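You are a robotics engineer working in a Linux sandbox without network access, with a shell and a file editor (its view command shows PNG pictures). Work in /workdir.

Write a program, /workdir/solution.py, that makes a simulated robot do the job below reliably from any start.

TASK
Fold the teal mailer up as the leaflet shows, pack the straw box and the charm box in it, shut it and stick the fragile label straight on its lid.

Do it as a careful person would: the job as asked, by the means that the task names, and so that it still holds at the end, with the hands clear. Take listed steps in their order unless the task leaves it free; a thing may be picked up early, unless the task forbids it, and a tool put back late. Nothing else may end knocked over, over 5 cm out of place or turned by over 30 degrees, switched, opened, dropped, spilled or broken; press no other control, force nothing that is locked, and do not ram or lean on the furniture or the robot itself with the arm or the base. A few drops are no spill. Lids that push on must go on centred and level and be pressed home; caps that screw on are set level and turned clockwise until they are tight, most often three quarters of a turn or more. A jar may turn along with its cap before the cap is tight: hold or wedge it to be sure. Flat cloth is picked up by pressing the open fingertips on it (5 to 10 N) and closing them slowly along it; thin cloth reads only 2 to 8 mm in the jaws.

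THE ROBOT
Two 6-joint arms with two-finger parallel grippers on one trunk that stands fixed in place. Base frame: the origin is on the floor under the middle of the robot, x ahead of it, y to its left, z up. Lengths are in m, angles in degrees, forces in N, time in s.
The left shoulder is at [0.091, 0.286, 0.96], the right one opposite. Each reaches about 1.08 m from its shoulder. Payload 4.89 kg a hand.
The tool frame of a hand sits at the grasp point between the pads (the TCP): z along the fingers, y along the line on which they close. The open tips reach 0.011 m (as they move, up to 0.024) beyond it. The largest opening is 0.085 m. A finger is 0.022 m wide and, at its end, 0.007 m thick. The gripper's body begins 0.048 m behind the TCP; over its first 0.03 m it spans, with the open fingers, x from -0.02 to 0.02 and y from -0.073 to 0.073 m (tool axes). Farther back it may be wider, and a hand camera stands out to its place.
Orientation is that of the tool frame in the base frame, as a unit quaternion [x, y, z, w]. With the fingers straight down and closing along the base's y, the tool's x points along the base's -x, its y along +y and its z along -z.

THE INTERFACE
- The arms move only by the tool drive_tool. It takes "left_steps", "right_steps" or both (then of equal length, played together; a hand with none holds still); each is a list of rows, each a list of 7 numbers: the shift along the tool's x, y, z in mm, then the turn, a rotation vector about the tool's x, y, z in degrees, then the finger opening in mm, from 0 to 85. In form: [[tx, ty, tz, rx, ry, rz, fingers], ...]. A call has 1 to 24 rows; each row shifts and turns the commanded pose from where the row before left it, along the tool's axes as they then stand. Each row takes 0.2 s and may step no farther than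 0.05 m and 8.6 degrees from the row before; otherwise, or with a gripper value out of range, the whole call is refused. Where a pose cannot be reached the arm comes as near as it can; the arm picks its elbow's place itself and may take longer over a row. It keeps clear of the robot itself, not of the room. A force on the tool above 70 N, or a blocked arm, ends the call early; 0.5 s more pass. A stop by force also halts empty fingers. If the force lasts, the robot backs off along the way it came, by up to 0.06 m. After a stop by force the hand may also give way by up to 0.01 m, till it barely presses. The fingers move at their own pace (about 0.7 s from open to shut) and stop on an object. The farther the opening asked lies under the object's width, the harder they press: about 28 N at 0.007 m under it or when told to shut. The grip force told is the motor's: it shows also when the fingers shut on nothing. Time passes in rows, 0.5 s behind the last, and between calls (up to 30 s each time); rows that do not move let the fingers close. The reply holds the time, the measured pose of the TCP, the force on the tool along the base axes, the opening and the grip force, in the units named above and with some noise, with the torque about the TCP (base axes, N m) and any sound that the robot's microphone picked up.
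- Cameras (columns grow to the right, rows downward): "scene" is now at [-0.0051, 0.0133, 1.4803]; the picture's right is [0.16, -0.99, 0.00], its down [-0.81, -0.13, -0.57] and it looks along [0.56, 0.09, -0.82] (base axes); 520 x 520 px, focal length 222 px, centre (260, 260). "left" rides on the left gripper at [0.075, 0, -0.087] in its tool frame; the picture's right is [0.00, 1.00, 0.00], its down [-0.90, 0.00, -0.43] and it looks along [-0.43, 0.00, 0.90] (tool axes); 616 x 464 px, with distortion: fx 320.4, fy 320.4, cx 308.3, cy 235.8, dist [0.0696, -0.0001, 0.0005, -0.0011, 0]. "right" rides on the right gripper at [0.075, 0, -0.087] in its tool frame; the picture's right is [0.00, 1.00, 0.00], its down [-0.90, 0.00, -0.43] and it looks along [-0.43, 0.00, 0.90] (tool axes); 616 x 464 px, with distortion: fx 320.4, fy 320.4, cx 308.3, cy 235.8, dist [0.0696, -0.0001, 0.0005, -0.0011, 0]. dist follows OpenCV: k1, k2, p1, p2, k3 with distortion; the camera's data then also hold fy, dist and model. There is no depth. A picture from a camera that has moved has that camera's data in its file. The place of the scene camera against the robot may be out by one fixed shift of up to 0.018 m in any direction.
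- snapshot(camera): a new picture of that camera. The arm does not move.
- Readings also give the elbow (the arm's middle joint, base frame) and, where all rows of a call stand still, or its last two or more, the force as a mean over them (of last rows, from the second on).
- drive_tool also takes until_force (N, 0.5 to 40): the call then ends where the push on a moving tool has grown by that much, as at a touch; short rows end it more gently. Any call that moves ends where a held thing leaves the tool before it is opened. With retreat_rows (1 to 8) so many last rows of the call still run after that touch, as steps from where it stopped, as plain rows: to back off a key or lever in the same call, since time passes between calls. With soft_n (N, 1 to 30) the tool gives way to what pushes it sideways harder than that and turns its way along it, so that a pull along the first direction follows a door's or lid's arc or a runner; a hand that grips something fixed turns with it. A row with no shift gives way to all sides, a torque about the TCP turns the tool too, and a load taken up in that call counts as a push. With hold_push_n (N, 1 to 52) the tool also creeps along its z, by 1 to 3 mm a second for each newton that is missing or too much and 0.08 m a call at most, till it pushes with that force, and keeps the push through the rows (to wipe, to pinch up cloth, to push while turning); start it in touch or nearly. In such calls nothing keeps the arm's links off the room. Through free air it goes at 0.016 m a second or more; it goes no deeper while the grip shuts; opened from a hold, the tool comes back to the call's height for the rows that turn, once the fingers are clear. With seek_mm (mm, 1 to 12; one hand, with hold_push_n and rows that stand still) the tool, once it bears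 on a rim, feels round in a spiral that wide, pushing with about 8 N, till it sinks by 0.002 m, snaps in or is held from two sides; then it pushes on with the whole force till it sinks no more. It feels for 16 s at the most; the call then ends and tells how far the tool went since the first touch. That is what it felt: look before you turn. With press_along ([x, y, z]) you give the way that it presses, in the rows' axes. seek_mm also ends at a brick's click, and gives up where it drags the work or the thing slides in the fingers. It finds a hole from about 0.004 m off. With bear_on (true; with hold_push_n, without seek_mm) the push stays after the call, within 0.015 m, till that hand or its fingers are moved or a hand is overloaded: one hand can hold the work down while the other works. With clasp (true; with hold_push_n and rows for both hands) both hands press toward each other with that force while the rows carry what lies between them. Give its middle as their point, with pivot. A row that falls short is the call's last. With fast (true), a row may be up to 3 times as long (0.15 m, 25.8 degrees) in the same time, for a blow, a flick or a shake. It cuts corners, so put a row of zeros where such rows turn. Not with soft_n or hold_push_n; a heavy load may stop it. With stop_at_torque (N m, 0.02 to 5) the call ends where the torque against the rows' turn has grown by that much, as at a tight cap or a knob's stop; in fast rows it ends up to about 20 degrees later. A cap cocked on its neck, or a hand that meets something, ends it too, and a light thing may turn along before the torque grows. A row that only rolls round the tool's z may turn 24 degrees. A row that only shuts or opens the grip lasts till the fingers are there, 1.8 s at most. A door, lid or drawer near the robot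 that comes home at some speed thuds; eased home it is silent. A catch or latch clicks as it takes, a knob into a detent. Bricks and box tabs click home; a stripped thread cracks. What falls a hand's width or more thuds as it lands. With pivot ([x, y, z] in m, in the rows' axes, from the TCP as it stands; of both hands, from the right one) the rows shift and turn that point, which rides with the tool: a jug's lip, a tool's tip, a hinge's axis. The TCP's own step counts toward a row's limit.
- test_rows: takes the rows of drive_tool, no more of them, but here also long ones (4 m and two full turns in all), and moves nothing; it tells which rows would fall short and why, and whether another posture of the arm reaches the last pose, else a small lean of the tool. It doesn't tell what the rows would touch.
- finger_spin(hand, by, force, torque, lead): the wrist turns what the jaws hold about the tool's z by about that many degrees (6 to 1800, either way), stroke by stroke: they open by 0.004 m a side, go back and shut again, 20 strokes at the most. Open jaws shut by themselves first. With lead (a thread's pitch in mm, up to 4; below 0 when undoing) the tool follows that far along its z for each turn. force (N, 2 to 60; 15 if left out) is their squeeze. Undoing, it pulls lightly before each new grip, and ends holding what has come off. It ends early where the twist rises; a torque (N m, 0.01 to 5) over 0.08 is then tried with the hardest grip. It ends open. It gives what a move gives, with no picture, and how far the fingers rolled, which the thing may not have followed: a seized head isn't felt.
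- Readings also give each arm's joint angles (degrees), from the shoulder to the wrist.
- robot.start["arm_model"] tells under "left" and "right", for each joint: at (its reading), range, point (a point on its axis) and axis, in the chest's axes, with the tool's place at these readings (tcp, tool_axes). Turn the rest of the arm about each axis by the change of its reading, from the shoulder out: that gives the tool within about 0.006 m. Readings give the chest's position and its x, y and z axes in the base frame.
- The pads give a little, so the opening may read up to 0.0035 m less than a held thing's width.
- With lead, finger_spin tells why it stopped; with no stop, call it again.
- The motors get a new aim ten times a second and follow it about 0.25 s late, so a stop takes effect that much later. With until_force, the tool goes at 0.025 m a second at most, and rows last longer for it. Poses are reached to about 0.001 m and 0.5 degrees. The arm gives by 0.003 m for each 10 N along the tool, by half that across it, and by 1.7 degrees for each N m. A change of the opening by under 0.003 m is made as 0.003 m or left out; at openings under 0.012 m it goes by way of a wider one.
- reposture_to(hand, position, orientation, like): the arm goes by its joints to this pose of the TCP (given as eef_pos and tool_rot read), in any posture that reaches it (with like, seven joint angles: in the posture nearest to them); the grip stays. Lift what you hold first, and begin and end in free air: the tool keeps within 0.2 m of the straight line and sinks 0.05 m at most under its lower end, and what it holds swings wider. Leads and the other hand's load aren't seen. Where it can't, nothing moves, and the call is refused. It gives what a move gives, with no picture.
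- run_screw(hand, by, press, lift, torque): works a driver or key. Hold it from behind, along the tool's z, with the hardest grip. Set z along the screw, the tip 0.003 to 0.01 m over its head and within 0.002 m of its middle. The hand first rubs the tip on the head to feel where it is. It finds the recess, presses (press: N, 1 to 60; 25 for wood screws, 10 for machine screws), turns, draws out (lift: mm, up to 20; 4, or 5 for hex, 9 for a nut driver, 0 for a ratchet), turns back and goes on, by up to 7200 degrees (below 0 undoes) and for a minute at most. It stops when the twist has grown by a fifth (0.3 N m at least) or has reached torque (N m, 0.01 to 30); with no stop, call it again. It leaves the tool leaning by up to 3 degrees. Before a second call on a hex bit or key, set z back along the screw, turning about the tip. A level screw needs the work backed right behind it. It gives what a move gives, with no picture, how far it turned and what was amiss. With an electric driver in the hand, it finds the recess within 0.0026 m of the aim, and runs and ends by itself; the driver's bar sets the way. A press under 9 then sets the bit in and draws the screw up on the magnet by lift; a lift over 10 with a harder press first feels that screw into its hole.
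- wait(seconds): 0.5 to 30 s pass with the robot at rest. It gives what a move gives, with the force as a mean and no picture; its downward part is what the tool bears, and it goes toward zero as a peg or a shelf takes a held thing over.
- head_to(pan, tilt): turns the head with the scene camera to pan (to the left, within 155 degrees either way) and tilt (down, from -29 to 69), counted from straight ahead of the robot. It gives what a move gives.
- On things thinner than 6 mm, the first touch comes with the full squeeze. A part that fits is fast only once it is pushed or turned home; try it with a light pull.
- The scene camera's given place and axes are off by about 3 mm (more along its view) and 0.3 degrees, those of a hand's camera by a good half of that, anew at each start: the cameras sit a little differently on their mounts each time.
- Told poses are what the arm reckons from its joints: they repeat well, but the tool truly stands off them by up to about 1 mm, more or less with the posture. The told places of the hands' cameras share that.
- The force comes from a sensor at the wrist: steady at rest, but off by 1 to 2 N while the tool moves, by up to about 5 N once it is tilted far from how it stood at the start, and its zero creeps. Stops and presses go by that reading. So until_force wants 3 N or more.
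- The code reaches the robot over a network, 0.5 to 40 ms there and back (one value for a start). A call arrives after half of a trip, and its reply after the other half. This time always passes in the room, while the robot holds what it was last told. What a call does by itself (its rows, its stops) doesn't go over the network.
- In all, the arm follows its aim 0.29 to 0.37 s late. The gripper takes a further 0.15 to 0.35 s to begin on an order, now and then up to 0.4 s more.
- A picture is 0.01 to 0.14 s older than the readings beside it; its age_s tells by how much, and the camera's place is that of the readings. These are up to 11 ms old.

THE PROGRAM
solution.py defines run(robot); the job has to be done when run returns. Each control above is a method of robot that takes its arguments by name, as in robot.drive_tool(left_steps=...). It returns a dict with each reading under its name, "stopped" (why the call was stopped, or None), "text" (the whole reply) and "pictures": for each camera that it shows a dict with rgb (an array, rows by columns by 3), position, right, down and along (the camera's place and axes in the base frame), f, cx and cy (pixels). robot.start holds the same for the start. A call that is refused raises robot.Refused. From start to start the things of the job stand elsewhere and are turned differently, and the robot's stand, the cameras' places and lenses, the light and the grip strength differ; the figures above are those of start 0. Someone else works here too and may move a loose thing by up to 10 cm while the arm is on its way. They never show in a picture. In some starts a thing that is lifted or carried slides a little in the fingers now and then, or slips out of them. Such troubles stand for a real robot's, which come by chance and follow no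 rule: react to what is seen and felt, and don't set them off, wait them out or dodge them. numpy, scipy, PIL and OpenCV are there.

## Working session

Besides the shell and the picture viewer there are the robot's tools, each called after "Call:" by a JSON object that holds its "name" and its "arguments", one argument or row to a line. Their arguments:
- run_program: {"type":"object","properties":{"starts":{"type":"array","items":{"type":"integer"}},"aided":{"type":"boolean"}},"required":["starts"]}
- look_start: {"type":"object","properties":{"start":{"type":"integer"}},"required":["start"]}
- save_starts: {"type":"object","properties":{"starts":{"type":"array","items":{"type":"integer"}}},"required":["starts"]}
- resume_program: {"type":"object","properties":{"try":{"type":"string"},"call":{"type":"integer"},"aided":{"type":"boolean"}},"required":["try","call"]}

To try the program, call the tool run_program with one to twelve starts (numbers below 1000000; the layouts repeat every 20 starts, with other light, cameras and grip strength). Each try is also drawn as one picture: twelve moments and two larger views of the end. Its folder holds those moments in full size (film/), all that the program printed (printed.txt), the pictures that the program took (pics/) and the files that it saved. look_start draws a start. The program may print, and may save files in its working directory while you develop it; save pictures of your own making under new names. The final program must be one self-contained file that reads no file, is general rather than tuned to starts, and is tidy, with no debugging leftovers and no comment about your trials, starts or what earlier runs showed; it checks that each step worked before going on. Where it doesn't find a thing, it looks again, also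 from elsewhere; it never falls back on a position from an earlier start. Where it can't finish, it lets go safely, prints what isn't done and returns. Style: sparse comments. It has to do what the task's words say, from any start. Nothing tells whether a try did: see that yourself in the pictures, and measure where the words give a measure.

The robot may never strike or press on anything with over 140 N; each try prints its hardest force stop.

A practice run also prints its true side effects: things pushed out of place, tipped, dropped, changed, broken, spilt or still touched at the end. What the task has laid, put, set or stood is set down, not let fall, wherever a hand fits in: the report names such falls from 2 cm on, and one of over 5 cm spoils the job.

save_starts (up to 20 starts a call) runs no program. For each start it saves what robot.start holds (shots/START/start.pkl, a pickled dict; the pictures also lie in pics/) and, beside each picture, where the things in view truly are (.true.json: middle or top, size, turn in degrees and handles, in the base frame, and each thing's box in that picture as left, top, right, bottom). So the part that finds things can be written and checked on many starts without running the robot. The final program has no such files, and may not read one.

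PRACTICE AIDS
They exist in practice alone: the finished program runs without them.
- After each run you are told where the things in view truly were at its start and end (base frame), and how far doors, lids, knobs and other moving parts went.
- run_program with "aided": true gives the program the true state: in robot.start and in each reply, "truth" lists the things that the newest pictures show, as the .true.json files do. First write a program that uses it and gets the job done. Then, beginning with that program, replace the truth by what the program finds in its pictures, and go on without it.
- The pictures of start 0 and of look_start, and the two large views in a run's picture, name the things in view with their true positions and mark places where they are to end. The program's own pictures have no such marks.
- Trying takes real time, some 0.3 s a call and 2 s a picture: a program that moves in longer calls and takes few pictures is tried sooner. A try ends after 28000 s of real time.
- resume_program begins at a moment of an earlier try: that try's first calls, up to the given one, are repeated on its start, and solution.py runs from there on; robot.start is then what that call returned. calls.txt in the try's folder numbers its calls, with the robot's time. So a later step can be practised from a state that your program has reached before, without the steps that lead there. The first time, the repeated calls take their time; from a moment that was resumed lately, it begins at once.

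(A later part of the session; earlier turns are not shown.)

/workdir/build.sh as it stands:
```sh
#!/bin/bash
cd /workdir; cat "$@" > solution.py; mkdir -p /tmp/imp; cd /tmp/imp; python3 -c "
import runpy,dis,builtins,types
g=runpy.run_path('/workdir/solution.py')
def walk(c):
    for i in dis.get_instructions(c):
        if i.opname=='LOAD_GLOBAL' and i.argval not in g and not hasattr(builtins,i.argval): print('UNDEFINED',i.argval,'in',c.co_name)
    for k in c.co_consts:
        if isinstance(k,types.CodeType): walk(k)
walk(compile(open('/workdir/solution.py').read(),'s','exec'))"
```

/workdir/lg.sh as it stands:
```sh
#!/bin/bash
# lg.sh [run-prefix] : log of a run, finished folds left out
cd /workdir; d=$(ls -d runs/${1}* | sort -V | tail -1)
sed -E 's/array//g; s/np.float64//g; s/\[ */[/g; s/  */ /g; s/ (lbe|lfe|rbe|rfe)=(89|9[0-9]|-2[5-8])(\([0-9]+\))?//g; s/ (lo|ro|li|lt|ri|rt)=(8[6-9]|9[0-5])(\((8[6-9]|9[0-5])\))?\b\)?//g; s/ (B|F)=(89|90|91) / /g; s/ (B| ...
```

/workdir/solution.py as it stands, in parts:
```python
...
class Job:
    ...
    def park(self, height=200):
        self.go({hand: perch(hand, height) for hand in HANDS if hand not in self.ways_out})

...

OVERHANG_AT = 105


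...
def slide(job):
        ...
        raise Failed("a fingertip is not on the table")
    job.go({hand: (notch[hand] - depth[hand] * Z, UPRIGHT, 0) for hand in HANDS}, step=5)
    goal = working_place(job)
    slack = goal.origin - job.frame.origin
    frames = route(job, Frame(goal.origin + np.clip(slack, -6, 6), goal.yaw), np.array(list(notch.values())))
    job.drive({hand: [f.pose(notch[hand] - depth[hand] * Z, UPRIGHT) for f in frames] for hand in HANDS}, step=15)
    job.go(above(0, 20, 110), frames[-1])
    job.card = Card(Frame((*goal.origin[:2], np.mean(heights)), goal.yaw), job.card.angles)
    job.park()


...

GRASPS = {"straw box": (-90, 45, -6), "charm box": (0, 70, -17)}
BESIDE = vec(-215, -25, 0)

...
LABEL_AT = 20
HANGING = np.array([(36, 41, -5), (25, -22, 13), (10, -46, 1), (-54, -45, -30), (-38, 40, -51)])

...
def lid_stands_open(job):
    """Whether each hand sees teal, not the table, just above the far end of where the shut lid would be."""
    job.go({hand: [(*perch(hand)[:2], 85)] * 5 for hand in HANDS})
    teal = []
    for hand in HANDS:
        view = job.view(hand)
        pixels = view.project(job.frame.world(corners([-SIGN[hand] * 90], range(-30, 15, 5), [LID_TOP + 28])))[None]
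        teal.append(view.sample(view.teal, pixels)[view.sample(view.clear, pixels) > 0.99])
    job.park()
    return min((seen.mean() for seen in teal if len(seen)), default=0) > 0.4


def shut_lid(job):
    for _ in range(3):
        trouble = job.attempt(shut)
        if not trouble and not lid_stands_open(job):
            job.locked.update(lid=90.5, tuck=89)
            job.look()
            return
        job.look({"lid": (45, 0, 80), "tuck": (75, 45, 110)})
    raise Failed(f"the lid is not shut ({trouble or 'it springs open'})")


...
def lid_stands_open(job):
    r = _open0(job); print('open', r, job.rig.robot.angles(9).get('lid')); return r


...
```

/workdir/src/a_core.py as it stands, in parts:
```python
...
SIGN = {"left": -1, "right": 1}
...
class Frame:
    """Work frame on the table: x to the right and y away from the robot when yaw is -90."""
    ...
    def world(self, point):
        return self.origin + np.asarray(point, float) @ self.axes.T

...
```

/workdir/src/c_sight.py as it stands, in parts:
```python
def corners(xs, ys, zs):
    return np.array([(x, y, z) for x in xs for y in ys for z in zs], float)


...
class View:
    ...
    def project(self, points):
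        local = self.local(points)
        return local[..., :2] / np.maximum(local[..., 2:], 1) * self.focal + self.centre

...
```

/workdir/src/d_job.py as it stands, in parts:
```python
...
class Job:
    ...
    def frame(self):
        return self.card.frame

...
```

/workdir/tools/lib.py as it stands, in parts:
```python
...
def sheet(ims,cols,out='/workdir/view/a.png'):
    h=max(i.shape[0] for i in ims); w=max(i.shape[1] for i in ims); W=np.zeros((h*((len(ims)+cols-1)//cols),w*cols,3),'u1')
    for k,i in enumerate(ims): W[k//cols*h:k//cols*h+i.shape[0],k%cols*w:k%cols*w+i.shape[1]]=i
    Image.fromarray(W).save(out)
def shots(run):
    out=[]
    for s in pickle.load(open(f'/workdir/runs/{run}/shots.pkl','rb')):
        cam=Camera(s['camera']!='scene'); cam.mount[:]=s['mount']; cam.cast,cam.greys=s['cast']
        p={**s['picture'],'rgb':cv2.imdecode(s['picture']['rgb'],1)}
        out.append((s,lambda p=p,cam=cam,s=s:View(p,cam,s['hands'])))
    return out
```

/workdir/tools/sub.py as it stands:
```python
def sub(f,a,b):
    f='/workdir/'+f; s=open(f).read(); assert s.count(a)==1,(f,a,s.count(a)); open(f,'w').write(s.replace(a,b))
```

```bash
cd /workdir && ./lg.sh 090 | cut -c1-170; python3 - <<'P'
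exec(open('/workdir/tools/lib.py').read())
ims=[]
S=shots('090_start80')
for s,v in S:
    if 'look' in s: continue
    view=v(); frame=Frame(*s['frame']); hand=s['camera']
    pixels = view.project(frame.world(corners([-SIGN[hand] * 90], range(-30, 15, 5), [66 + 28])))[None]
    im=np.clip(view.rgb*(0.6+0.4*view.clear[...,None]),0,255).astype('u1')
    for p in pixels[0]: cv2.circle(im,tuple(int(x) for x in p),2,(255,0,0),-1)
    ims.append(im)
sheet(ims,2)
P
```

```text
#293 cut:1783 | l[-205 -56 329][0 -1 2] w0.0/29 r[89 80 22][-1 -1 2] w0.0/29 | [0 1 1] -1 t0 rw=98 T=67
#294 cut:1783 | l[71 44 232][0 0 1] w49.6/0 r[89 80 22][-2 -1 2] w0.0/28 | [0 1 1] -1 t0 lw=99 rw=98 T=67
#295 cut:1783 | l[70 42 188][0 0 3] w50.0/1 r[89 80 22][-1 -1 1] w0.0/29 | [0 1 1] -1 t0 lw=99 rw=98 T=100
#296 cut:1783 | l[70 -40 92][0 1 3] w50.0/1 r[89 80 22][-1 -2 1] w0.0/30 | [0 1 1] -1 t0 lw=99 L=70 rw=98 T=102
#296 TROUBLE Failed('cut') ['shut', 'cut']
#297 withdraw:737 | l[70 -40 93][0 0 0] w58.0/0 r[89 80 22][-1 -2 1] w0.0/29 | [0 1 1] -1 t0 lw=99 L=70 rw=98 T=102
#298 withdraw:738 | l[70 -45 143][0 0 0] w58.0/0 r[89 80 22][-1 -2 1] w0.0/29 | [0 1 1] -1 t0 lw=99 L=70 rw=98 T=102
#299 withdraw:739 | l[69 -44 200][1 -1 0] w58.0/0 r[89 80 22][-2 -2 2] w0.0/29 | [0 1 1] -1 t0 L=70 rw=98 T=102
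#300 withdraw:733 | l[70 -44 200][1 -1 0] w58.0/0 r[200 70 150][-2 -2 1] w0.0/29 | [0 1 1] -1 t0 L=70 rw=98 T=102
#301 withdraw:739 | l[70 -44 200][1 0 0] w58.0/0 r[201 70 200][-2 -1 1] w0.0/29 | [0 1 1] -1 t0 lw=99 L=70 rw=98 T=102
#302 withdraw:741 | l[-205 -56 199][1 -1 2] w0.0/26 r[200 70 200][-2 -1 2] w0.0/29 | [0 1 1] -1 t0 lw=99 rw=98
#303 withdraw:741 | l[-205 -56 198][0 -1 2] w0.0/26 r[206 -55 201][-1 0 0] w0.0/29 | [0 1 1] -1 t0 lw=99 rw=98
#304 lid_stands_open:1622 | l[-206 -56 199][0 -1 2] w85.3/0 r[205 -55 200][-1 -1 1] w85.3/0 | [0 1 1] -1 t0 lw=99 rw=98
#307 park:667 | l[-206 -56 199][0 -1 2] w0.0/29 r[206 -55 200][-1 0 0] w0.0/29 | [0 1 1] -1 t0 lw=99 rw=98
#308 wait | l[-206 -56 199][0 -1 1] w0.0/30 r[206 -55 200][-1 0 0] w0.0/29 | [0 1 1] -1 t0 lw=99 rw=98
#308 RESYNC left [-0.6 1.1 -1.4] 0.4
#311 LOOK shut_lid:1639 moved [-0.9 -1.2] 0.0 err [0 2 1] -1 t0 sup ['233/255', '42/54', '47/59'] 1.5s | lw=97(99) L=45(70)(87) rw=94(98) T=76(102)
#312 shut:1263 | l[-205 -54 199][0 -1 2] w0.0/29 r[89 80 22][-1 0 1] w0.0/29 | [-1 1 1] -1 t0 lw=99 L=36 rw=98 T=69
#313 shut:1285 | l[71 -29 178][1 0 1] w50.0/0 r[89 80 21][-1 -1 2] w0.0/29 | [-1 1 1] -1 t0 lw=99 L=36 rw=98 T=67
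#314 shut:1286 | l[71 -18 136][1 -3 2] w50.4/2 r[89 80 22][-1 0 2] w0.0/29 | [-1 2 1] -1 t0 lw=99 L=41 rw=98 T=102
#315 shut:1287 | l[71 -38 96][-2 0 8] w50.8/2 r[89 80 22][-1 -1 2] w0.0/29 | [-1 1 1] -1 t0 F=88 lw=99 L=67 rw=98 T=102
#316 shut:1290 | l[71 -44 65][0 -2 6] w50.8/1 r[89 80 22][-1 -1 2] w0.0/29 | [0 1 1] -1 t0 lw=99 L=91 rw=98 T=88
#317 wait | l[71 -44 65][0 -2 6] w50.4/2 r[89 80 22][-1 -1 1] w0.0/29 | [0 1 1] -1 t0 lw=99 L=91 rw=98 T=88
#318 shut:1294 | l[70 -27 117][0 0 0] w50.0/0 r[89 80 22][-1 -1 1] w0.0/29 | [0 1 1] -1 t0 lw=99 L=91 rw=98 T=88
#319 let_go:726 | l[71 -27 117][0 -1 0] w50.0/0 r[200 70 149][-1 -1 1] w0.0/29 | [0 1 1] -1 t0 lw=99 L=91 rw=98 T=88
#320 park:667 | l[-205 -55 200][0 -1 2] w0.0/27 r[205 -55 200][-1 -1 0] w0.0/29 | [0 1 1] -1 t0 lw=99 L=91 rw=98 T=88
#321 lid_stands_open:1622 | l[-204 -55 200][0 -1 2] w84.8/0 r[206 -55 200][-1 -1 1] w85.3/0 | [0 1 1] -1 t0 lw=99 L=91 rw=98 T=88
#324 park:667 | l[-205 -54 200][1 -1 2] w0.0/28 r[206 -55 200][-1 -1 0] w0.0/29 | lw=99 L=91 rw=98 T=88
#327 LOOK shut_lid:1637 moved [0.5 -1. ] -0.7 err sup ['242/254', '40/56', '51/52'] 0.9s | lw=97(99) L=91 rw=94(98) T=89
mounts [([0.7, 7.3, -0.5, -0.1, 0. , 0. ]), ([0.9, 1.1, -1.9, 0.1, -0. , -0.2]), ([-2.8, 0.1, -2.1, -0. , -0.1, 0.1])]
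```

View /workdir/view/a.png

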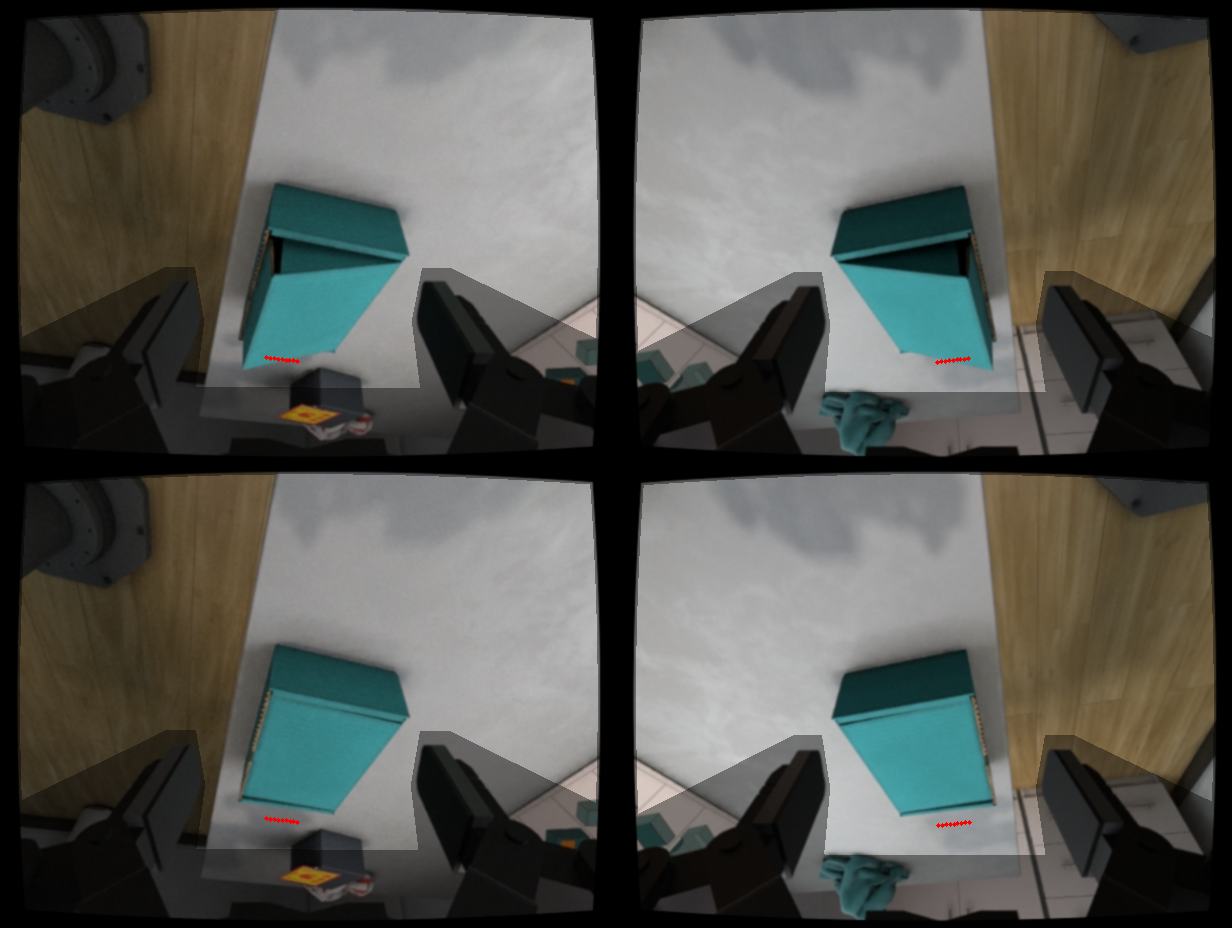

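```bash
cd /workdir && python3 - <<'P'
exec(open('tools/sub.py').read())
A,B,C,D,E,F,G,H=['src/%s.py'%n for n in ('a_core','b_card','c_sight','d_job','e_place','f_fold','g_pack','h_main')]
sub(H,'''    job.park()
    return min((seen.mean() for''','''    return min((seen.mean() for''')
sub(H,"if not trouble and not lid_stands_open(job):","if not lid_stands_open(job) and not trouble:")
sub(G,'''GRASPS = {"straw box": (-90, 45, -6), "charm box": (0, 70, -17)}
''','''# the side the camera is on, the width in the jaws, and y on the mailer's floor
GRASPS = {"straw box": (-90, 45, -6), "charm box": (0, 70, -17)}
''')
sub(G,'''HANGING = np.array(''','''# outline of the label as it droops from a pinched corner
HANGING = np.array(''')
sub(E,'''OVERHANG_AT = 105
''','''OVERHANG_AT = 105  # from the table's edge to the middle of the floor panel
''')
for f in (B,C,D,E,F,G,H):
    s=open(f).read(); open(f,'w').write('\n\n'+s.strip('\n')+'\n')
P
./build.sh src/[a-h]_*.py; python3 - <<'Q'
import re
s=open('/workdir/solution.py').read()
print(re.findall(r'\n{4,}',s), [m.start() for m in re.finditer(r'[^\n]\n(def|class) ',s)], [m.start() for m in re.finditer(r'[^\n]\n\n(def|class) ',s)], max(map(len,s.split('\n'))))
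Q
cp solution.py /tmp/final_v1.py
```

```text
[] [] [] 120
```

Call:
{"name": "run_program", "arguments": {
  "starts": [91,92,93,94,95,96,97,98,99,100,101,102]
}}

```text
start 91: the program ran to its end; ended at 669 s after 336 calls; force stops 0; side effects: none; picture: runs/091_start91/film.png
truly, at the start (base frame, m): teal mailer middle [0.559, -0.089, 0.741], turned -92.0 degrees; straw box middle [0.583, 0.241, 0.749], turned -104.0 degrees; teal mailer inside top [0.563, -0.089, 0.743], turned -92.0 degrees; charm box middle [0.675, 0.219, 0.75], turned -96.0 degrees; fragile label middle [0.595, -0.451, 0.815], turned -75.0 degrees; teal mailer right outer wall middle [0.553, -0.229, 0.741], turned to 0.0 degrees (shut 90.0, open 0.0); teal mailer right wall top middle [0.551, -0.265, 0.741], turned to 0.0 degrees (shut 90.0, open 0.0); teal mailer right front ear middle [0.455, -0.219, 0.741], turned to -0.0 degrees (shut 90.0, open 0.0); teal mailer right inner wall middle [0.55, -0.301, 0.741], turned to 0.0 degrees (shut 90.0, open 0.0); teal mailer right back ear middle [0.651, -0.227, 0.741], turned to 0.0 degrees (shut 90.0, open 0.0); teal mailer front wall middle [0.46, -0.085, 0.741], turned to 0.0 degrees (shut 90.0, open 0.0); teal mailer left inner wall middle [0.567, 0.123, 0.741], turned to 0.0 degrees (shut 90.0, open 0.0); teal mailer back wall middle [0.658, -0.093, 0.741], turned to -0.0 degrees (shut 90.0, open 0.0); teal mailer left wall top middle [0.566, 0.088, 0.741], turned to 0.0 degrees (shut 90.0, open 0.0); teal mailer left outer wall middle [0.564, 0.052, 0.741], turned to 0.0 degrees (shut 90.0, open 0.0); label feeder middle [0.632, -0.441, 0.777], turned -75.0 degrees
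truly, at the end (base frame, m): fragile label middle [0.52, -0.119, 0.806], turned -91.0 degrees; teal mailer right wall top middle [0.519, -0.206, 0.806], turned to 92.9 degrees (shut 90.0, open 0.0); teal mailer left wall top middle [0.518, 0.004, 0.806], turned to 92.8 degrees (shut 90.0, open 0.0); teal mailer right outer wall middle [0.519, -0.21, 0.774], turned to 89.6 degrees (shut 90.0, open 0.0); teal mailer left outer wall middle [0.518, 0.007, 0.774], turned to 89.6 degrees (shut 90.0, open 0.0); teal mailer right lid wing middle [0.52, -0.194, 0.78], turned to 98.6 degrees (shut 90.0, open 0.0); teal mailer right inner wall middle [0.519, -0.203, 0.774], turned to 86.5 degrees (shut 90.0, open 0.0); teal mailer left lid wing middle [0.519, -0.007, 0.78], turned to 98.0 degrees (shut 90.0, open 0.0); teal mailer left inner wall middle [0.518, 0.0, 0.774], turned to 86.6 degrees (shut 90.0, open 0.0); teal mailer lid middle [0.52, -0.101, 0.804], turned to 91.5 degrees (shut 90.0, open 0.0); teal mailer front wall middle [0.452, -0.101, 0.774], turned to 89.4 degrees (shut 90.0, open 0.0); label feeder middle [0.632, -0.441, 0.777], turned -75.0 degrees; teal mailer tuck flap middle [0.455, -0.101, 0.773], turned to 88.1 degrees (shut 90.0, open 0.0); teal mailer back wall middle [0.585, -0.101, 0.774], turned to 90.6 degrees (shut 90.0, open 0.0)
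truly, parts that move: teal mailer right outer wall turns from 90 (shut) to 0 (open) degrees: 0 at the start, -0.1 to 90.5 on the way, 89.6 at the end; teal mailer right wall top turns from 90 (shut) to 0 (open) degrees: 0 at the start, -0.3 to 98.3 on the way, 92.9 at the end; teal mailer right front ear turns from 90 (shut) to 0 (open) degrees: -0 at the start, -7.8 to 163.8 on the way, 89.6 at the end; teal mailer right inner wall turns from 90 (shut) to 0 (open) degrees: 0 at the start, 0 to 110.8 on the way, 86.5 at the end; teal mailer right back ear turns from 90 (shut) to 0 (open) degrees: 0 at the start, -61.9 to 164.1 on the way, 89.6 at the end; teal mailer front wall turns from 90 (shut) to 0 (open) degrees: 0 at the start, 0 to 138.7 on the way, 89.4 at the end; teal mailer left inner wall turns from 90 (shut) to 0 (open) degrees: 0 at the start, 0 to 110 on the way, 86.6 at the end; teal mailer back wall turns from 90 (shut) to 0 (open) degrees: -0 at the start, -0 to 157.4 on the way, 90.6 at the end

start 92: the program ran to its end; ended at 668 s after 332 calls; force stops 0; side effects: none; picture: runs/091_start92/film.png
truly, at the start (base frame, m): teal mailer middle [0.573, -0.019, 0.741], turned -99.0 degrees; straw box middle [0.635, 0.299, 0.749], turned -102.0 degrees; teal mailer inside top [0.577, -0.019, 0.743], turned -99.0 degrees; charm box middle [0.74, 0.297, 0.75], turned -88.0 degrees; fragile label middle [0.673, -0.436, 0.815], turned -77.0 degrees; teal mailer left inner wall middle [0.607, 0.191, 0.741], turned to 0.0 degrees (shut 90.0, open 0.0); teal mailer right inner wall middle [0.539, -0.228, 0.741], turned to 0.0 degrees (shut 90.0, open 0.0); label feeder middle [0.71, -0.427, 0.777], turned -77.0 degrees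; teal mailer right wall top middle [0.545, -0.193, 0.741], turned to 0.0 degrees (shut 90.0, open 0.0); teal mailer left wall top middle [0.602, 0.156, 0.741], turned to 0.0 degrees (shut 90.0, open 0.0); teal mailer right back ear middle [0.648, -0.168, 0.741], turned to 0.0 degrees (shut 90.0, open 0.0); teal mailer right outer wall middle [0.551, -0.158, 0.741], turned to 0.0 degrees (shut 90.0, open 0.0); teal mailer left outer wall middle [0.596, 0.12, 0.741], turned to 0.0 degrees (shut 90.0, open 0.0); teal mailer left front ear middle [0.499, 0.13, 0.741], turned to -0.0 degrees (shut 90.0, open 0.0); teal mailer right lid wing middle [0.749, -0.17, 0.741], turned to 0.0 degrees (shut 90.0, open 0.0); teal mailer right front ear middle [0.455, -0.136, 0.741], turned to 0.0 degrees (shut 90.0, open 0.0)
truly, at the end (base frame, m): fragile label middle [0.57, -0.085, 0.806], turned -90.0 degrees; teal mailer right wall top middle [0.569, -0.172, 0.806], turned to 93.4 degrees (shut 90.0, open 0.0); teal mailer left wall top middle [0.57, 0.038, 0.806], turned to 90.8 degrees (shut 90.0, open 0.0); teal mailer right outer wall middle [0.569, -0.176, 0.774], turned to 89.6 degrees (shut 90.0, open 0.0); teal mailer left outer wall middle [0.57, 0.041, 0.774], turned to 89.6 degrees (shut 90.0, open 0.0); teal mailer right lid wing middle [0.569, -0.161, 0.78], turned to 98.3 degrees (shut 90.0, open 0.0); teal mailer right inner wall middle [0.569, -0.169, 0.774], turned to 85.9 degrees (shut 90.0, open 0.0); teal mailer left lid wing middle [0.57, 0.026, 0.78], turned to 99.8 degrees (shut 90.0, open 0.0); teal mailer left inner wall middle [0.57, 0.034, 0.774], turned to 88.6 degrees (shut 90.0, open 0.0); teal mailer lid middle [0.57, -0.067, 0.804], turned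 to 91.5 degrees (shut 90.0, open 0.0); teal mailer front wall middle [0.503, -0.067, 0.774], turned to 89.4 degrees (shut 90.0, open 0.0); teal mailer tuck flap middle [0.506, -0.067, 0.773], turned to 88.1 degrees (shut 90.0, open 0.0); teal mailer back wall middle [0.636, -0.068, 0.774], turned to 90.6 degrees (shut 90.0, open 0.0); label feeder middle [0.71, -0.427, 0.777], turned -78.0 degrees
truly, parts that move: teal mailer left inner wall turns from 90 (shut) to 0 (open) degrees: 0 at the start, -0.1 to 109.5 on the way, 88.6 at the end; teal mailer right inner wall turns from 90 (shut) to 0 (open) degrees: 0 at the start, 0 to 109.6 on the way, 85.9 at the end; teal mailer right wall top turns from 90 (shut) to 0 (open) degrees: 0 at the start, -0.3 to 99 on the way, 93.4 at the end; teal mailer left wall top turns from 90 (shut) to 0 (open) degrees: 0 at the start, 0 to 98.8 on the way, 90.8 at the end; teal mailer right back ear turns from 90 (shut) to 0 (open) degrees: 0 at the start, -53.3 to 167.6 on the way, 89.6 at the end; teal mailer right outer wall turns from 90 (shut) to 0 (open) degrees: 0 at the start, -0.1 to 90.6 on the way, 89.6 at the end; teal mailer left outer wall turns from 90 (shut) to 0 (open) degrees: 0 at the start, -0.1 to 90.6 on the way, 89.6 at the end; teal mailer left front ear turns from 90 (shut) to 0 (open) degrees: -0 at the start, -11 to 163.2 on the way, 89.6 at the end

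start 93: the program ran to its end; ended at 693 s after 352 calls; force stops 0; side effects: none; picture: runs/091_start93/film.png
truly, at the start (base frame, m): teal mailer middle [0.644, -0.022, 0.741], turned -159.0 degrees; straw box middle [0.623, 0.331, 0.749], turned -102.0 degrees; teal mailer inside top [0.646, -0.026, 0.743], turned -159.0 degrees; charm box middle [0.733, 0.28, 0.75], turned -75.0 degrees; fragile label middle [0.693, -0.417, 0.815], turned -81.0 degrees; teal t-shirt middle [0.853, 0.489, 0.772], its own corners (two of the hem, then the upper outer ends) [[0.774, 0.485, 0.741], [0.846, 0.493, 0.741], [0.902, 0.391, 0.741], [0.798, 0.566, 0.741]], the middle of its top edge [0.937, 0.466, 0.745], 20% lying open; teal mailer right lid wing middle [0.6, -0.25, 0.741], turned to 0.0 degrees (shut 90.0, open 0.0); label feeder middle [0.73, -0.411, 0.777], turned -81.0 degrees; teal mailer right back ear middle [0.552, -0.161, 0.741], turned to 0.0 degrees (shut 90.0, open 0.0); teal mailer lid middle [0.713, -0.206, 0.741], turned to 0.0 degrees (shut 90.0, open 0.0); teal mailer tuck flap middle [0.746, -0.294, 0.741], turned to -0.0 degrees (shut 90.0, open 0.0); teal mailer left front ear middle [0.736, 0.117, 0.741], turned to -0.0 degrees (shut 90.0, open 0.0); teal mailer back wall middle [0.679, -0.115, 0.741], turned to -0.0 degrees (shut 90.0, open 0.0); teal mailer right outer wall middle [0.512, -0.072, 0.741], turned to -0.0 degrees (shut 90.0, open 0.0); teal mailer right wall top middle [0.479, -0.085, 0.741], turned to -0.0 degrees (shut 90.0, open 0.0); teal mailer right inner wall middle [0.446, -0.097, 0.741], turned to -0.0 degrees (shut 90.0, open 0.0)
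truly, at the end (base frame, m): fragile label middle [0.57, -0.055, 0.806], turned -91.0 degrees; teal mailer left wall top middle [0.573, 0.069, 0.806], turned to 92.3 degrees (shut 90.0, open 0.0); teal mailer right wall top middle [0.567, -0.141, 0.806], turned to 93.4 degrees (shut 90.0, open 0.0); teal mailer left outer wall middle [0.573, 0.073, 0.774], turned to 89.6 degrees (shut 90.0, open 0.0); teal mailer right outer wall middle [0.567, -0.144, 0.774], turned to 89.6 degrees (shut 90.0, open 0.0); teal mailer left lid wing middle [0.573, 0.057, 0.78], turned to 100.4 degrees (shut 90.0, open 0.0); teal mailer left inner wall middle [0.573, 0.065, 0.774], turned to 87.0 degrees (shut 90.0, open 0.0); teal mailer right lid wing middle [0.568, -0.129, 0.78], turned to 98.9 degrees (shut 90.0, open 0.0); teal mailer right inner wall middle [0.567, -0.137, 0.774], turned to 85.9 degrees (shut 90.0, open 0.0); teal mailer lid middle [0.571, -0.036, 0.804], turned to 91.5 degrees (shut 90.0, open 0.0); teal mailer front wall middle [0.503, -0.034, 0.774], turned to 89.4 degrees (shut 90.0, open 0.0); teal mailer tuck flap middle [0.507, -0.034, 0.773], turned to 88.1 degrees (shut 90.0, open 0.0); teal mailer back wall middle [0.636, -0.038, 0.774], turned to 90.6 degrees (shut 90.0, open 0.0); label feeder middle [0.73, -0.411, 0.777], turned -81.0 degrees
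truly, parts that move: teal mailer right lid wing turns from 90 (shut) to 0 (open) degrees: 0 at the start, 0 to 168 on the way, 98.9 at the end; teal mailer right back ear turns from 90 (shut) to 0 (open) degrees: 0 at the start, -60.7 to 167.1 on the way, 89.6 at the end; teal mailer lid turns from 90 (shut) to 0 (open) degrees: 0 at the start, -2.4 to 91.5 on the way, 91.5 at the end; teal mailer tuck flap turns from 90 (shut) to 0 (open) degrees: -0 at the start, -0 to 114.6 on the way, 88.1 at the end; teal mailer left front ear turns from 90 (shut) to 0 (open) degrees: -0 at the start, -9.5 to 165.3 on the way, 89.6 at the end; teal mailer back wall turns from 90 (shut) to 0 (open) degrees: -0 at the start, -0 to 157 on the way, 90.6 at the end; teal mailer right outer wall turns from 90 (shut) to 0 (open) degrees: -0 at the start, -0.1 to 90.6 on the way, 89.6 at the end; teal mailer right wall top turns from 90 (shut) to 0 (open) degrees: -0 at the start, -0.2 to 98.3 on the way, 93.4 at the end

start 94: the program ran to its end; ended at 684 s after 349 calls; force stops 0; side effects: none; picture: runs/091_start94/film.png
truly, at the start (base frame, m): teal mailer middle [0.705, -0.139, 0.741], turned -112.0 degrees; straw box middle [0.66, 0.268, 0.749], turned -96.0 degrees; teal mailer inside top [0.709, -0.14, 0.743], turned -112.0 degrees; charm box middle [0.789, 0.21, 0.75], turned -66.0 degrees; fragile label middle [0.694, -0.461, 0.815], turned -101.0 degrees; teal mailer left front ear middle [0.666, 0.023, 0.741], turned to -0.0 degrees (shut 90.0, open 0.0); teal mailer left inner wall middle [0.785, 0.058, 0.741], turned to 0.0 degrees (shut 90.0, open 0.0); teal mailer left wall top middle [0.772, 0.025, 0.741], turned to 0.0 degrees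 (shut 90.0, open 0.0); teal mailer left outer wall middle [0.759, -0.008, 0.741], turned to 0.0 degrees (shut 90.0, open 0.0); teal mailer right front ear middle [0.564, -0.227, 0.741], turned to -0.0 degrees (shut 90.0, open 0.0); teal mailer right inner wall middle [0.625, -0.335, 0.741], turned to 0.0 degrees (shut 90.0, open 0.0); teal mailer right wall top middle [0.639, -0.302, 0.741], turned to 0.0 degrees (shut 90.0, open 0.0); teal mailer right outer wall middle [0.652, -0.269, 0.741], turned to 0.0 degrees (shut 90.0, open 0.0); teal mailer front wall middle [0.614, -0.101, 0.741], turned to 0.0 degrees (shut 90.0, open 0.0); teal mailer left back ear middle [0.847, -0.051, 0.741], turned to 0.0 degrees (shut 90.0, open 0.0); teal mailer right back ear middle [0.745, -0.3, 0.741], turned to 0.0 degrees (shut 90.0, open 0.0)
truly, at the end (base frame, m): fragile label middle [0.617, -0.114, 0.806], turned -91.0 degrees; teal mailer right wall top middle [0.618, -0.2, 0.806], turned to 92.6 degrees (shut 90.0, open 0.0); teal mailer left wall top middle [0.618, 0.01, 0.806], turned to 92.3 degrees (shut 90.0, open 0.0); teal mailer right outer wall middle [0.618, -0.203, 0.774], turned to 89.6 degrees (shut 90.0, open 0.0); teal mailer left outer wall middle [0.618, 0.014, 0.774], turned to 89.6 degrees (shut 90.0, open 0.0); teal mailer right lid wing middle [0.618, -0.188, 0.78], turned to 98.9 degrees (shut 90.0, open 0.0); teal mailer right inner wall middle [0.618, -0.196, 0.774], turned to 86.8 degrees (shut 90.0, open 0.0); teal mailer left lid wing middle [0.618, -0.002, 0.78], turned to 99.1 degrees (shut 90.0, open 0.0); teal mailer left inner wall middle [0.618, 0.006, 0.774], turned to 87.1 degrees (shut 90.0, open 0.0); teal mailer lid middle [0.619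, -0.095, 0.804], turned to 91.5 degrees (shut 90.0, open 0.0); teal mailer front wall middle [0.551, -0.095, 0.774], turned to 89.4 degrees (shut 90.0, open 0.0); teal mailer tuck flap middle [0.554, -0.095, 0.773], turned to 88.1 degrees (shut 90.0, open 0.0); label feeder middle [0.732, -0.468, 0.777], turned -101.0 degrees; teal mailer back wall middle [0.684, -0.095, 0.774], turned to 90.6 degrees (shut 90.0, open 0.0)
truly, parts that move: teal mailer left front ear turns from 90 (shut) to 0 (open) degrees: -0 at the start, -7.7 to 164.2 on the way, 89.6 at the end; teal mailer left inner wall turns from 90 (shut) to 0 (open) degrees: 0 at the start, 0 to 109.4 on the way, 87.1 at the end; teal mailer left wall top turns from 90 (shut) to 0 (open) degrees: 0 at the start, 0 to 98.7 on the way, 92.3 at the end; teal mailer left outer wall turns from 90 (shut) to 0 (open) degrees: 0 at the start, -0.2 to 90.6 on the way, 89.6 at the end; teal mailer right front ear turns from 90 (shut) to 0 (open) degrees: -0 at the start, -7.7 to 166.3 on the way, 89.6 at the end; teal mailer right inner wall turns from 90 (shut) to 0 (open) degrees: 0 at the start, 0 to 109.1 on the way, 86.8 at the end; teal mailer right wall top turns from 90 (shut) to 0 (open) degrees: 0 at the start, -0.3 to 98.1 on the way, 92.6 at the end; teal mailer right outer wall turns from 90 (shut) to 0 (open) degrees: 0 at the start, -0.1 to 90.6 on the way, 89.6 at the end

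start 95: the program ran to its end; ended at 279 s after 167 calls; force stops 0; side effects: none; picture: runs/091_start95/film.png
truly, at the start (base frame, m): teal mailer middle [0.664, -0.01, 0.741], turned -97.0 degrees; straw box middle [0.663, 0.371, 0.749], turned -106.0 degrees; teal mailer inside top [0.668, -0.01, 0.743], turned -97.0 degrees; charm box middle [0.761, 0.339, 0.75], turned -115.0 degrees; fragile label middle [0.707, -0.349, 0.815], turned -88.0 degrees; teal mailer right front ear middle [0.551, -0.132, 0.741], turned to -0.0 degrees (shut 90.0, open 0.0); teal mailer right wall top middle [0.643, -0.185, 0.741], turned to 0.0 degrees (shut 90.0, open 0.0); teal mailer right outer wall middle [0.647, -0.15, 0.741], turned to 0.0 degrees (shut 90.0, open 0.0); teal mailer right inner wall middle [0.639, -0.22, 0.741], turned to 0.0 degrees (shut 90.0, open 0.0); teal mailer left inner wall middle [0.69, 0.201, 0.741], turned to 0.0 degrees (shut 90.0, open 0.0); teal mailer front wall middle [0.566, 0.002, 0.741], turned to 0.0 degrees (shut 90.0, open 0.0); teal mailer left front ear middle [0.583, 0.136, 0.741], turned to -0.0 degrees (shut 90.0, open 0.0); teal mailer left wall top middle [0.685, 0.166, 0.741], turned to 0.0 degrees (shut 90.0, open 0.0); teal mailer left outer wall middle [0.681, 0.13, 0.741], turned to 0.0 degrees (shut 90.0, open 0.0); teal mailer right back ear middle [0.745, -0.155, 0.741], turned to 0.0 degrees (shut 90.0, open 0.0); label feeder middle [0.745, -0.348, 0.777], turned -88.0 degrees
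truly, at the end (base frame, m): teal mailer middle [0.618, -0.017, 0.741], turned -110.0 degrees; straw box middle [0.663, 0.371, 0.749], turned -106.0 degrees; teal mailer inside top [0.622, -0.018, 0.743], turned -110.0 degrees; charm box middle [0.761, 0.339, 0.75], turned -115.0 degrees; fragile label middle [0.707, -0.349, 0.815], turned -88.0 degrees; teal mailer left front ear middle [0.598, 0.135, 0.772], turned to -0.6 degrees (shut 90.0, open 0.0); teal mailer right front ear middle [0.505, -0.118, 0.772], turned to -0.6 degrees (shut 90.0, open 0.0); teal mailer right lid wing middle [0.686, -0.171, 0.863], turned to 0.1 degrees (shut 90.0, open 0.0); teal mailer left lid wing middle [0.77, 0.057, 0.863], turned to -0.4 degrees (shut 90.0, open 0.0); teal mailer left inner wall middle [0.692, 0.183, 0.742], turned to -0.2 degrees (shut 90.0, open 0.0); teal mailer right inner wall middle [0.545, -0.216, 0.742], turned to -0.0 degrees (shut 90.0, open 0.0); teal mailer left wall top middle [0.679, 0.149, 0.742], turned to -0.2 degrees (shut 90.0, open 0.0); teal mailer right wall top middle [0.557, -0.183, 0.742], turned to -0.1 degrees (shut 90.0, open 0.0); teal mailer left outer wall middle [0.667, 0.116, 0.742], turned to 0.2 degrees (shut 90.0, open 0.0); teal mailer right outer wall middle [0.57, -0.149, 0.742], turned to 0.1 degrees (shut 90.0, open 0.0); teal mailer left back ear middle [0.739, 0.083, 0.77], turned to -0.0 degrees (shut 90.0, open 0.0)
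truly, parts that move: teal mailer right front ear turns from 90 (shut) to 0 (open) degrees: -0 at the start, -9.5 to 0.3 on the way, -0.6 at the end; teal mailer right wall top turns from 90 (shut) to 0 (open) degrees: 0 at the start, -0.1 to 0 on the way, -0.1 at the end; teal mailer right outer wall turns from 90 (shut) to 0 (open) degrees: 0 at the start, 0 to 2.3 on the way, 0.1 at the end; teal mailer right inner wall turns from 90 (shut) to 0 (open) degrees: 0 at the start, 0 to 0 on the way, -0 at the end; teal mailer left inner wall turns from 90 (shut) to 0 (open) degrees: 0 at the start, -0.2 to 0 on the way, -0.2 at the end; teal mailer front wall turns from 90 (shut) to 0 (open) degrees: 0 at the start, 0 to 139.5 on the way, 81.6 at the end; teal mailer left front ear turns from 90 (shut) to 0 (open) degrees: -0 at the start, -9.5 to 0.4 on the way, -0.6 at the end; teal mailer left wall top turns from 90 (shut) to 0 (open) degrees: 0 at the start, -0.2 to 0 on the way, -0.2 at the end
Stopped: the back is not folded (a pose is out of reach). Not done: folding the front and back wall, folding the ears, locking the side walls, packing the boxes, turning the lid's flaps in, shutting the lid, sticking the label on.

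start 96: the program ran to its end; ended at 680 s after 332 calls; force stops 0; side effects: none; picture: runs/091_start96/film.png
truly, at the start (base frame, m): teal mailer middle [0.697, -0.058, 0.741], turned -110.0 degrees; straw box middle [0.688, 0.284, 0.749], turned -93.0 degrees; teal mailer inside top [0.7, -0.059, 0.743], turned -110.0 degrees; charm box middle [0.76, 0.261, 0.75], turned -96.0 degrees; fragile label middle [0.714, -0.431, 0.815], turned -93.0 degrees; teal mailer right front ear middle [0.559, -0.151, 0.741], turned to -0.0 degrees (shut 90.0, open 0.0); teal mailer right inner wall middle [0.624, -0.257, 0.741], turned to 0.0 degrees (shut 90.0, open 0.0); teal mailer right wall top middle [0.636, -0.224, 0.741], turned to 0.0 degrees (shut 90.0, open 0.0); teal mailer right outer wall middle [0.649, -0.19, 0.741], turned to 0.0 degrees (shut 90.0, open 0.0); teal mailer left inner wall middle [0.769, 0.142, 0.741], turned to 0.0 degrees (shut 90.0, open 0.0); teal mailer left front ear middle [0.651, 0.102, 0.741], turned to -0.0 degrees (shut 90.0, open 0.0); teal mailer front wall middle [0.604, -0.024, 0.741], turned to 0.0 degrees (shut 90.0, open 0.0); teal mailer right back ear middle [0.743, -0.218, 0.741], turned to 0.0 degrees (shut 90.0, open 0.0); teal mailer left wall top middle [0.757, 0.108, 0.741], turned to 0.0 degrees (shut 90.0, open 0.0); teal mailer left outer wall middle [0.744, 0.075, 0.741], turned to 0.0 degrees (shut 90.0, open 0.0); label feeder middle [0.752, -0.433, 0.777], turned -93.0 degrees
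truly, at the end (base frame, m): fragile label middle [0.623, -0.097, 0.806], turned -92.0 degrees; teal mailer right wall top middle [0.622, -0.183, 0.806], turned to 93.2 degrees (shut 90.0, open 0.0); teal mailer left wall top middle [0.626, 0.028, 0.806], turned to 90.7 degrees (shut 90.0, open 0.0); teal mailer right outer wall middle [0.622, -0.186, 0.774], turned to 89.6 degrees (shut 90.0, open 0.0); teal mailer right lid wing middle [0.622, -0.171, 0.78], turned to 98.4 degrees (shut 90.0, open 0.0); teal mailer left outer wall middle [0.626, 0.031, 0.774], turned to 89.6 degrees (shut 90.0, open 0.0); teal mailer right inner wall middle [0.622, -0.179, 0.774], turned to 86.2 degrees (shut 90.0, open 0.0); teal mailer left lid wing middle [0.626, 0.015, 0.78], turned to 99.3 degrees (shut 90.0, open 0.0); teal mailer left inner wall middle [0.626, 0.024, 0.774], turned to 88.6 degrees (shut 90.0, open 0.0); teal mailer lid middle [0.625, -0.078, 0.804], turned to 91.5 degrees (shut 90.0, open 0.0); teal mailer front wall middle [0.557, -0.076, 0.774], turned to 89.4 degrees (shut 90.0, open 0.0); teal mailer tuck flap middle [0.56, -0.076, 0.773], turned to 88.1 degrees (shut 90.0, open 0.0); label feeder middle [0.752, -0.433, 0.777], turned -93.0 degrees; teal mailer back wall middle [0.69, -0.079, 0.774], turned to 90.6 degrees (shut 90.0, open 0.0)
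truly, parts that move: teal mailer right front ear turns from 90 (shut) to 0 (open) degrees: -0 at the start, -7.6 to 163.1 on the way, 89.6 at the end; teal mailer right inner wall turns from 90 (shut) to 0 (open) degrees: 0 at the start, 0 to 110.2 on the way, 86.2 at the end; teal mailer right wall top turns from 90 (shut) to 0 (open) degrees: 0 at the start, -0.3 to 98.8 on the way, 93.2 at the end; teal mailer right outer wall turns from 90 (shut) to 0 (open) degrees: 0 at the start, -0.1 to 90.5 on the way, 89.6 at the end; teal mailer left inner wall turns from 90 (shut) to 0 (open) degrees: 0 at the start, 0 to 110.1 on the way, 88.6 at the end; teal mailer left front ear turns from 90 (shut) to 0 (open) degrees: -0 at the start, -7.6 to 164.1 on the way, 89.6 at the end; teal mailer front wall turns from 90 (shut) to 0 (open) degrees: 0 at the start, 0 to 138.6 on the way, 89.4 at the end; teal mailer right back ear turns from 90 (shut) to 0 (open) degrees: 0 at the start, -57.1 to 164.9 on the way, 89.6 at the end

start 97: the program ran to its end; ended at 711 s after 356 calls; force stops 0; side effects: none; picture: runs/091_start97/film.png
truly, at the start (base frame, m): teal mailer middle [0.769, -0.003, 0.741], turned -23.0 degrees; straw box middle [0.727, 0.433, 0.749], turned -87.0 degrees; teal mailer inside top [0.771, 0.0, 0.743], turned -23.0 degrees; charm box middle [0.849, 0.391, 0.75], turned -115.0 degrees; fragile label middle [0.756, -0.328, 0.815], turned -83.0 degrees; teal mailer left front ear middle [0.607, -0.04, 0.741], turned to -0.0 degrees (shut 90.0, open 0.0); teal mailer left lid wing middle [0.736, 0.226, 0.741], turned to 0.0 degrees (shut 90.0, open 0.0); teal mailer front wall middle [0.73, -0.094, 0.741], turned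 to 0.0 degrees (shut 90.0, open 0.0); teal mailer left outer wall middle [0.64, 0.052, 0.741], turned to -0.0 degrees (shut 90.0, open 0.0); teal mailer left wall top middle [0.607, 0.067, 0.741], turned to 0.0 degrees (shut 90.0, open 0.0); teal mailer left inner wall middle [0.574, 0.08, 0.741], turned to -0.0 degrees (shut 90.0, open 0.0); teal mailer left back ear middle [0.684, 0.14, 0.741], turned to 0.0 degrees (shut 90.0, open 0.0); teal mailer tuck flap middle [0.884, 0.264, 0.741], turned to -0.0 degrees (shut 90.0, open 0.0); teal mailer lid middle [0.847, 0.177, 0.741], turned to 0.0 degrees (shut 90.0, open 0.0); label feeder middle [0.793, -0.324, 0.777], turned -83.0 degrees; teal mailer back wall middle [0.808, 0.088, 0.741], turned to -0.0 degrees (shut 90.0, open 0.0)
truly, at the end (base frame, m): fragile label middle [0.66, 0.033, 0.806], turned -94.0 degrees; teal mailer left wall top middle [0.668, 0.157, 0.806], turned to 91.3 degrees (shut 90.0, open 0.0); teal mailer right wall top middle [0.658, -0.054, 0.806], turned to 92.8 degrees (shut 90.0, open 0.0); teal mailer left outer wall middle [0.668, 0.16, 0.774], turned to 89.6 degrees (shut 90.0, open 0.0); teal mailer right outer wall middle [0.658, -0.057, 0.774], turned to 89.6 degrees (shut 90.0, open 0.0); teal mailer left lid wing middle [0.668, 0.145, 0.78], turned to 98.9 degrees (shut 90.0, open 0.0); teal mailer left inner wall middle [0.668, 0.153, 0.774], turned to 88.1 degrees (shut 90.0, open 0.0); teal mailer right lid wing middle [0.659, -0.041, 0.78], turned to 99.5 degrees (shut 90.0, open 0.0); teal mailer right inner wall middle [0.658, -0.05, 0.774], turned to 86.6 degrees (shut 90.0, open 0.0); teal mailer lid middle [0.664, 0.051, 0.804], turned to 91.5 degrees (shut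 90.0, open 0.0); teal mailer front wall middle [0.597, 0.055, 0.774], turned to 89.7 degrees (shut 90.0, open 0.0); teal mailer tuck flap middle [0.6, 0.055, 0.773], turned to 88.1 degrees (shut 90.0, open 0.0); teal mailer back wall middle [0.729, 0.048, 0.774], turned to 90.6 degrees (shut 90.0, open 0.0); label feeder middle [0.793, -0.324, 0.777], turned -83.0 degrees
truly, parts that move: teal mailer left front ear turns from 90 (shut) to 0 (open) degrees: -0 at the start, -10.1 to 163.2 on the way, 89.6 at the end; teal mailer left lid wing turns from 90 (shut) to 0 (open) degrees: 0 at the start, 0 to 167.8 on the way, 98.9 at the end; teal mailer front wall turns from 90 (shut) to 0 (open) degrees: 0 at the start, 0 to 139.8 on the way, 89.7 at the end; teal mailer left outer wall turns from 90 (shut) to 0 (open) degrees: -0 at the start, -0.1 to 90.6 on the way, 89.6 at the end; teal mailer left wall top turns from 90 (shut) to 0 (open) degrees: 0 at the start, -0.1 to 98.5 on the way, 91.3 at the end; teal mailer left inner wall turns from 90 (shut) to 0 (open) degrees: -0 at the start, -0.1 to 110 on the way, 88.1 at the end; teal mailer left back ear turns from 90 (shut) to 0 (open) degrees: 0 at the start, -58.8 to 167.6 on the way, 89.6 at the end; teal mailer tuck flap turns from 90 (shut) to 0 (open) degrees: -0 at the start, -0 to 113.7 on the way, 88.1 at the end

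start 98: the program ran to its end; ended at 704 s after 359 calls; force stops 0; side effects: none; picture: runs/091_start98/film.png
truly, at the start (base frame, m): teal mailer middle [0.67, -0.127, 0.741], turned -109.0 degrees; straw box middle [0.665, 0.253, 0.749], turned -73.0 degrees; teal mailer inside top [0.673, -0.128, 0.743], turned -109.0 degrees; charm box middle [0.771, 0.263, 0.75], turned -84.0 degrees; fragile label middle [0.726, -0.495, 0.815], turned -64.0 degrees; teal mailer right wall top middle [0.612, -0.294, 0.741], turned to 0.0 degrees (shut 90.0, open 0.0); teal mailer right inner wall middle [0.6, -0.327, 0.741], turned to 0.0 degrees (shut 90.0, open 0.0); teal mailer right outer wall middle [0.624, -0.26, 0.741], turned to 0.0 degrees (shut 90.0, open 0.0); teal mailer right front ear middle [0.533, -0.223, 0.741], turned to -0.0 degrees (shut 90.0, open 0.0); teal mailer left front ear middle [0.621, 0.033, 0.741], turned to -0.0 degrees (shut 90.0, open 0.0); teal mailer right back ear middle [0.718, -0.286, 0.741], turned to 0.0 degrees (shut 90.0, open 0.0); teal mailer left inner wall middle [0.739, 0.074, 0.741], turned to 0.0 degrees (shut 90.0, open 0.0); teal mailer left wall top middle [0.727, 0.04, 0.741], turned to 0.0 degrees (shut 90.0, open 0.0); teal mailer left outer wall middle [0.716, 0.006, 0.741], turned to 0.0 degrees (shut 90.0, open 0.0); teal mailer front wall middle [0.576, -0.095, 0.741], turned to 0.0 degrees (shut 90.0, open 0.0); label feeder middle [0.76, -0.478, 0.777], turned -64.0 degrees
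truly, at the end (base frame, m): fragile label middle [0.624, -0.112, 0.806], turned -91.0 degrees; teal mailer right wall top middle [0.623, -0.2, 0.806], turned to 92.9 degrees (shut 90.0, open 0.0); teal mailer left wall top middle [0.625, 0.01, 0.806], turned to 90.9 degrees (shut 90.0, open 0.0); teal mailer right outer wall middle [0.623, -0.203, 0.774], turned to 89.6 degrees (shut 90.0, open 0.0); teal mailer left outer wall middle [0.625, 0.014, 0.774], turned to 89.6 degrees (shut 90.0, open 0.0); teal mailer right lid wing middle [0.623, -0.188, 0.78], turned to 98.2 degrees (shut 90.0, open 0.0); teal mailer right inner wall middle [0.623, -0.196, 0.774], turned to 86.5 degrees (shut 90.0, open 0.0); teal mailer left lid wing middle [0.625, -0.002, 0.78], turned to 99.1 degrees (shut 90.0, open 0.0); teal mailer left inner wall middle [0.625, 0.007, 0.774], turned to 88.4 degrees (shut 90.0, open 0.0); teal mailer lid middle [0.625, -0.095, 0.804], turned to 91.5 degrees (shut 90.0, open 0.0); teal mailer front wall middle [0.557, -0.094, 0.774], turned to 89.6 degrees (shut 90.0, open 0.0); teal mailer tuck flap middle [0.56, -0.094, 0.773], turned to 88.1 degrees (shut 90.0, open 0.0); teal mailer back wall middle [0.69, -0.096, 0.774], turned to 90.6 degrees (shut 90.0, open 0.0); label feeder middle [0.76, -0.478, 0.777], turned -64.0 degrees
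truly, parts that move: teal mailer right wall top turns from 90 (shut) to 0 (open) degrees: 0 at the start, -0.3 to 98.1 on the way, 92.9 at the end; teal mailer right inner wall turns from 90 (shut) to 0 (open) degrees: 0 at the start, 0 to 111.5 on the way, 86.5 at the end; teal mailer right outer wall turns from 90 (shut) to 0 (open) degrees: 0 at the start, -0.1 to 90.5 on the way, 89.6 at the end; teal mailer right front ear turns from 90 (shut) to 0 (open) degrees: -0 at the start, -10.3 to 163.5 on the way, 89.6 at the end; teal mailer left front ear turns from 90 (shut) to 0 (open) degrees: -0 at the start, -10.3 to 163 on the way, 89.6 at the end; teal mailer right back ear turns from 90 (shut) to 0 (open) degrees: 0 at the start, -56.2 to 166 on the way, 89.6 at the end; teal mailer left inner wall turns from 90 (shut) to 0 (open) degrees: 0 at the start, 0 to 111.1 on the way, 88.4 at the end; teal mailer left wall top turns from 90 (shut) to 0 (open) degrees: 0 at the start, 0 to 98.6 on the way, 90.9 at the end

start 99: the program ran to its end; ended at 695 s after 346 calls; force stops 0; side effects: none; picture: runs/091_start99/film.png
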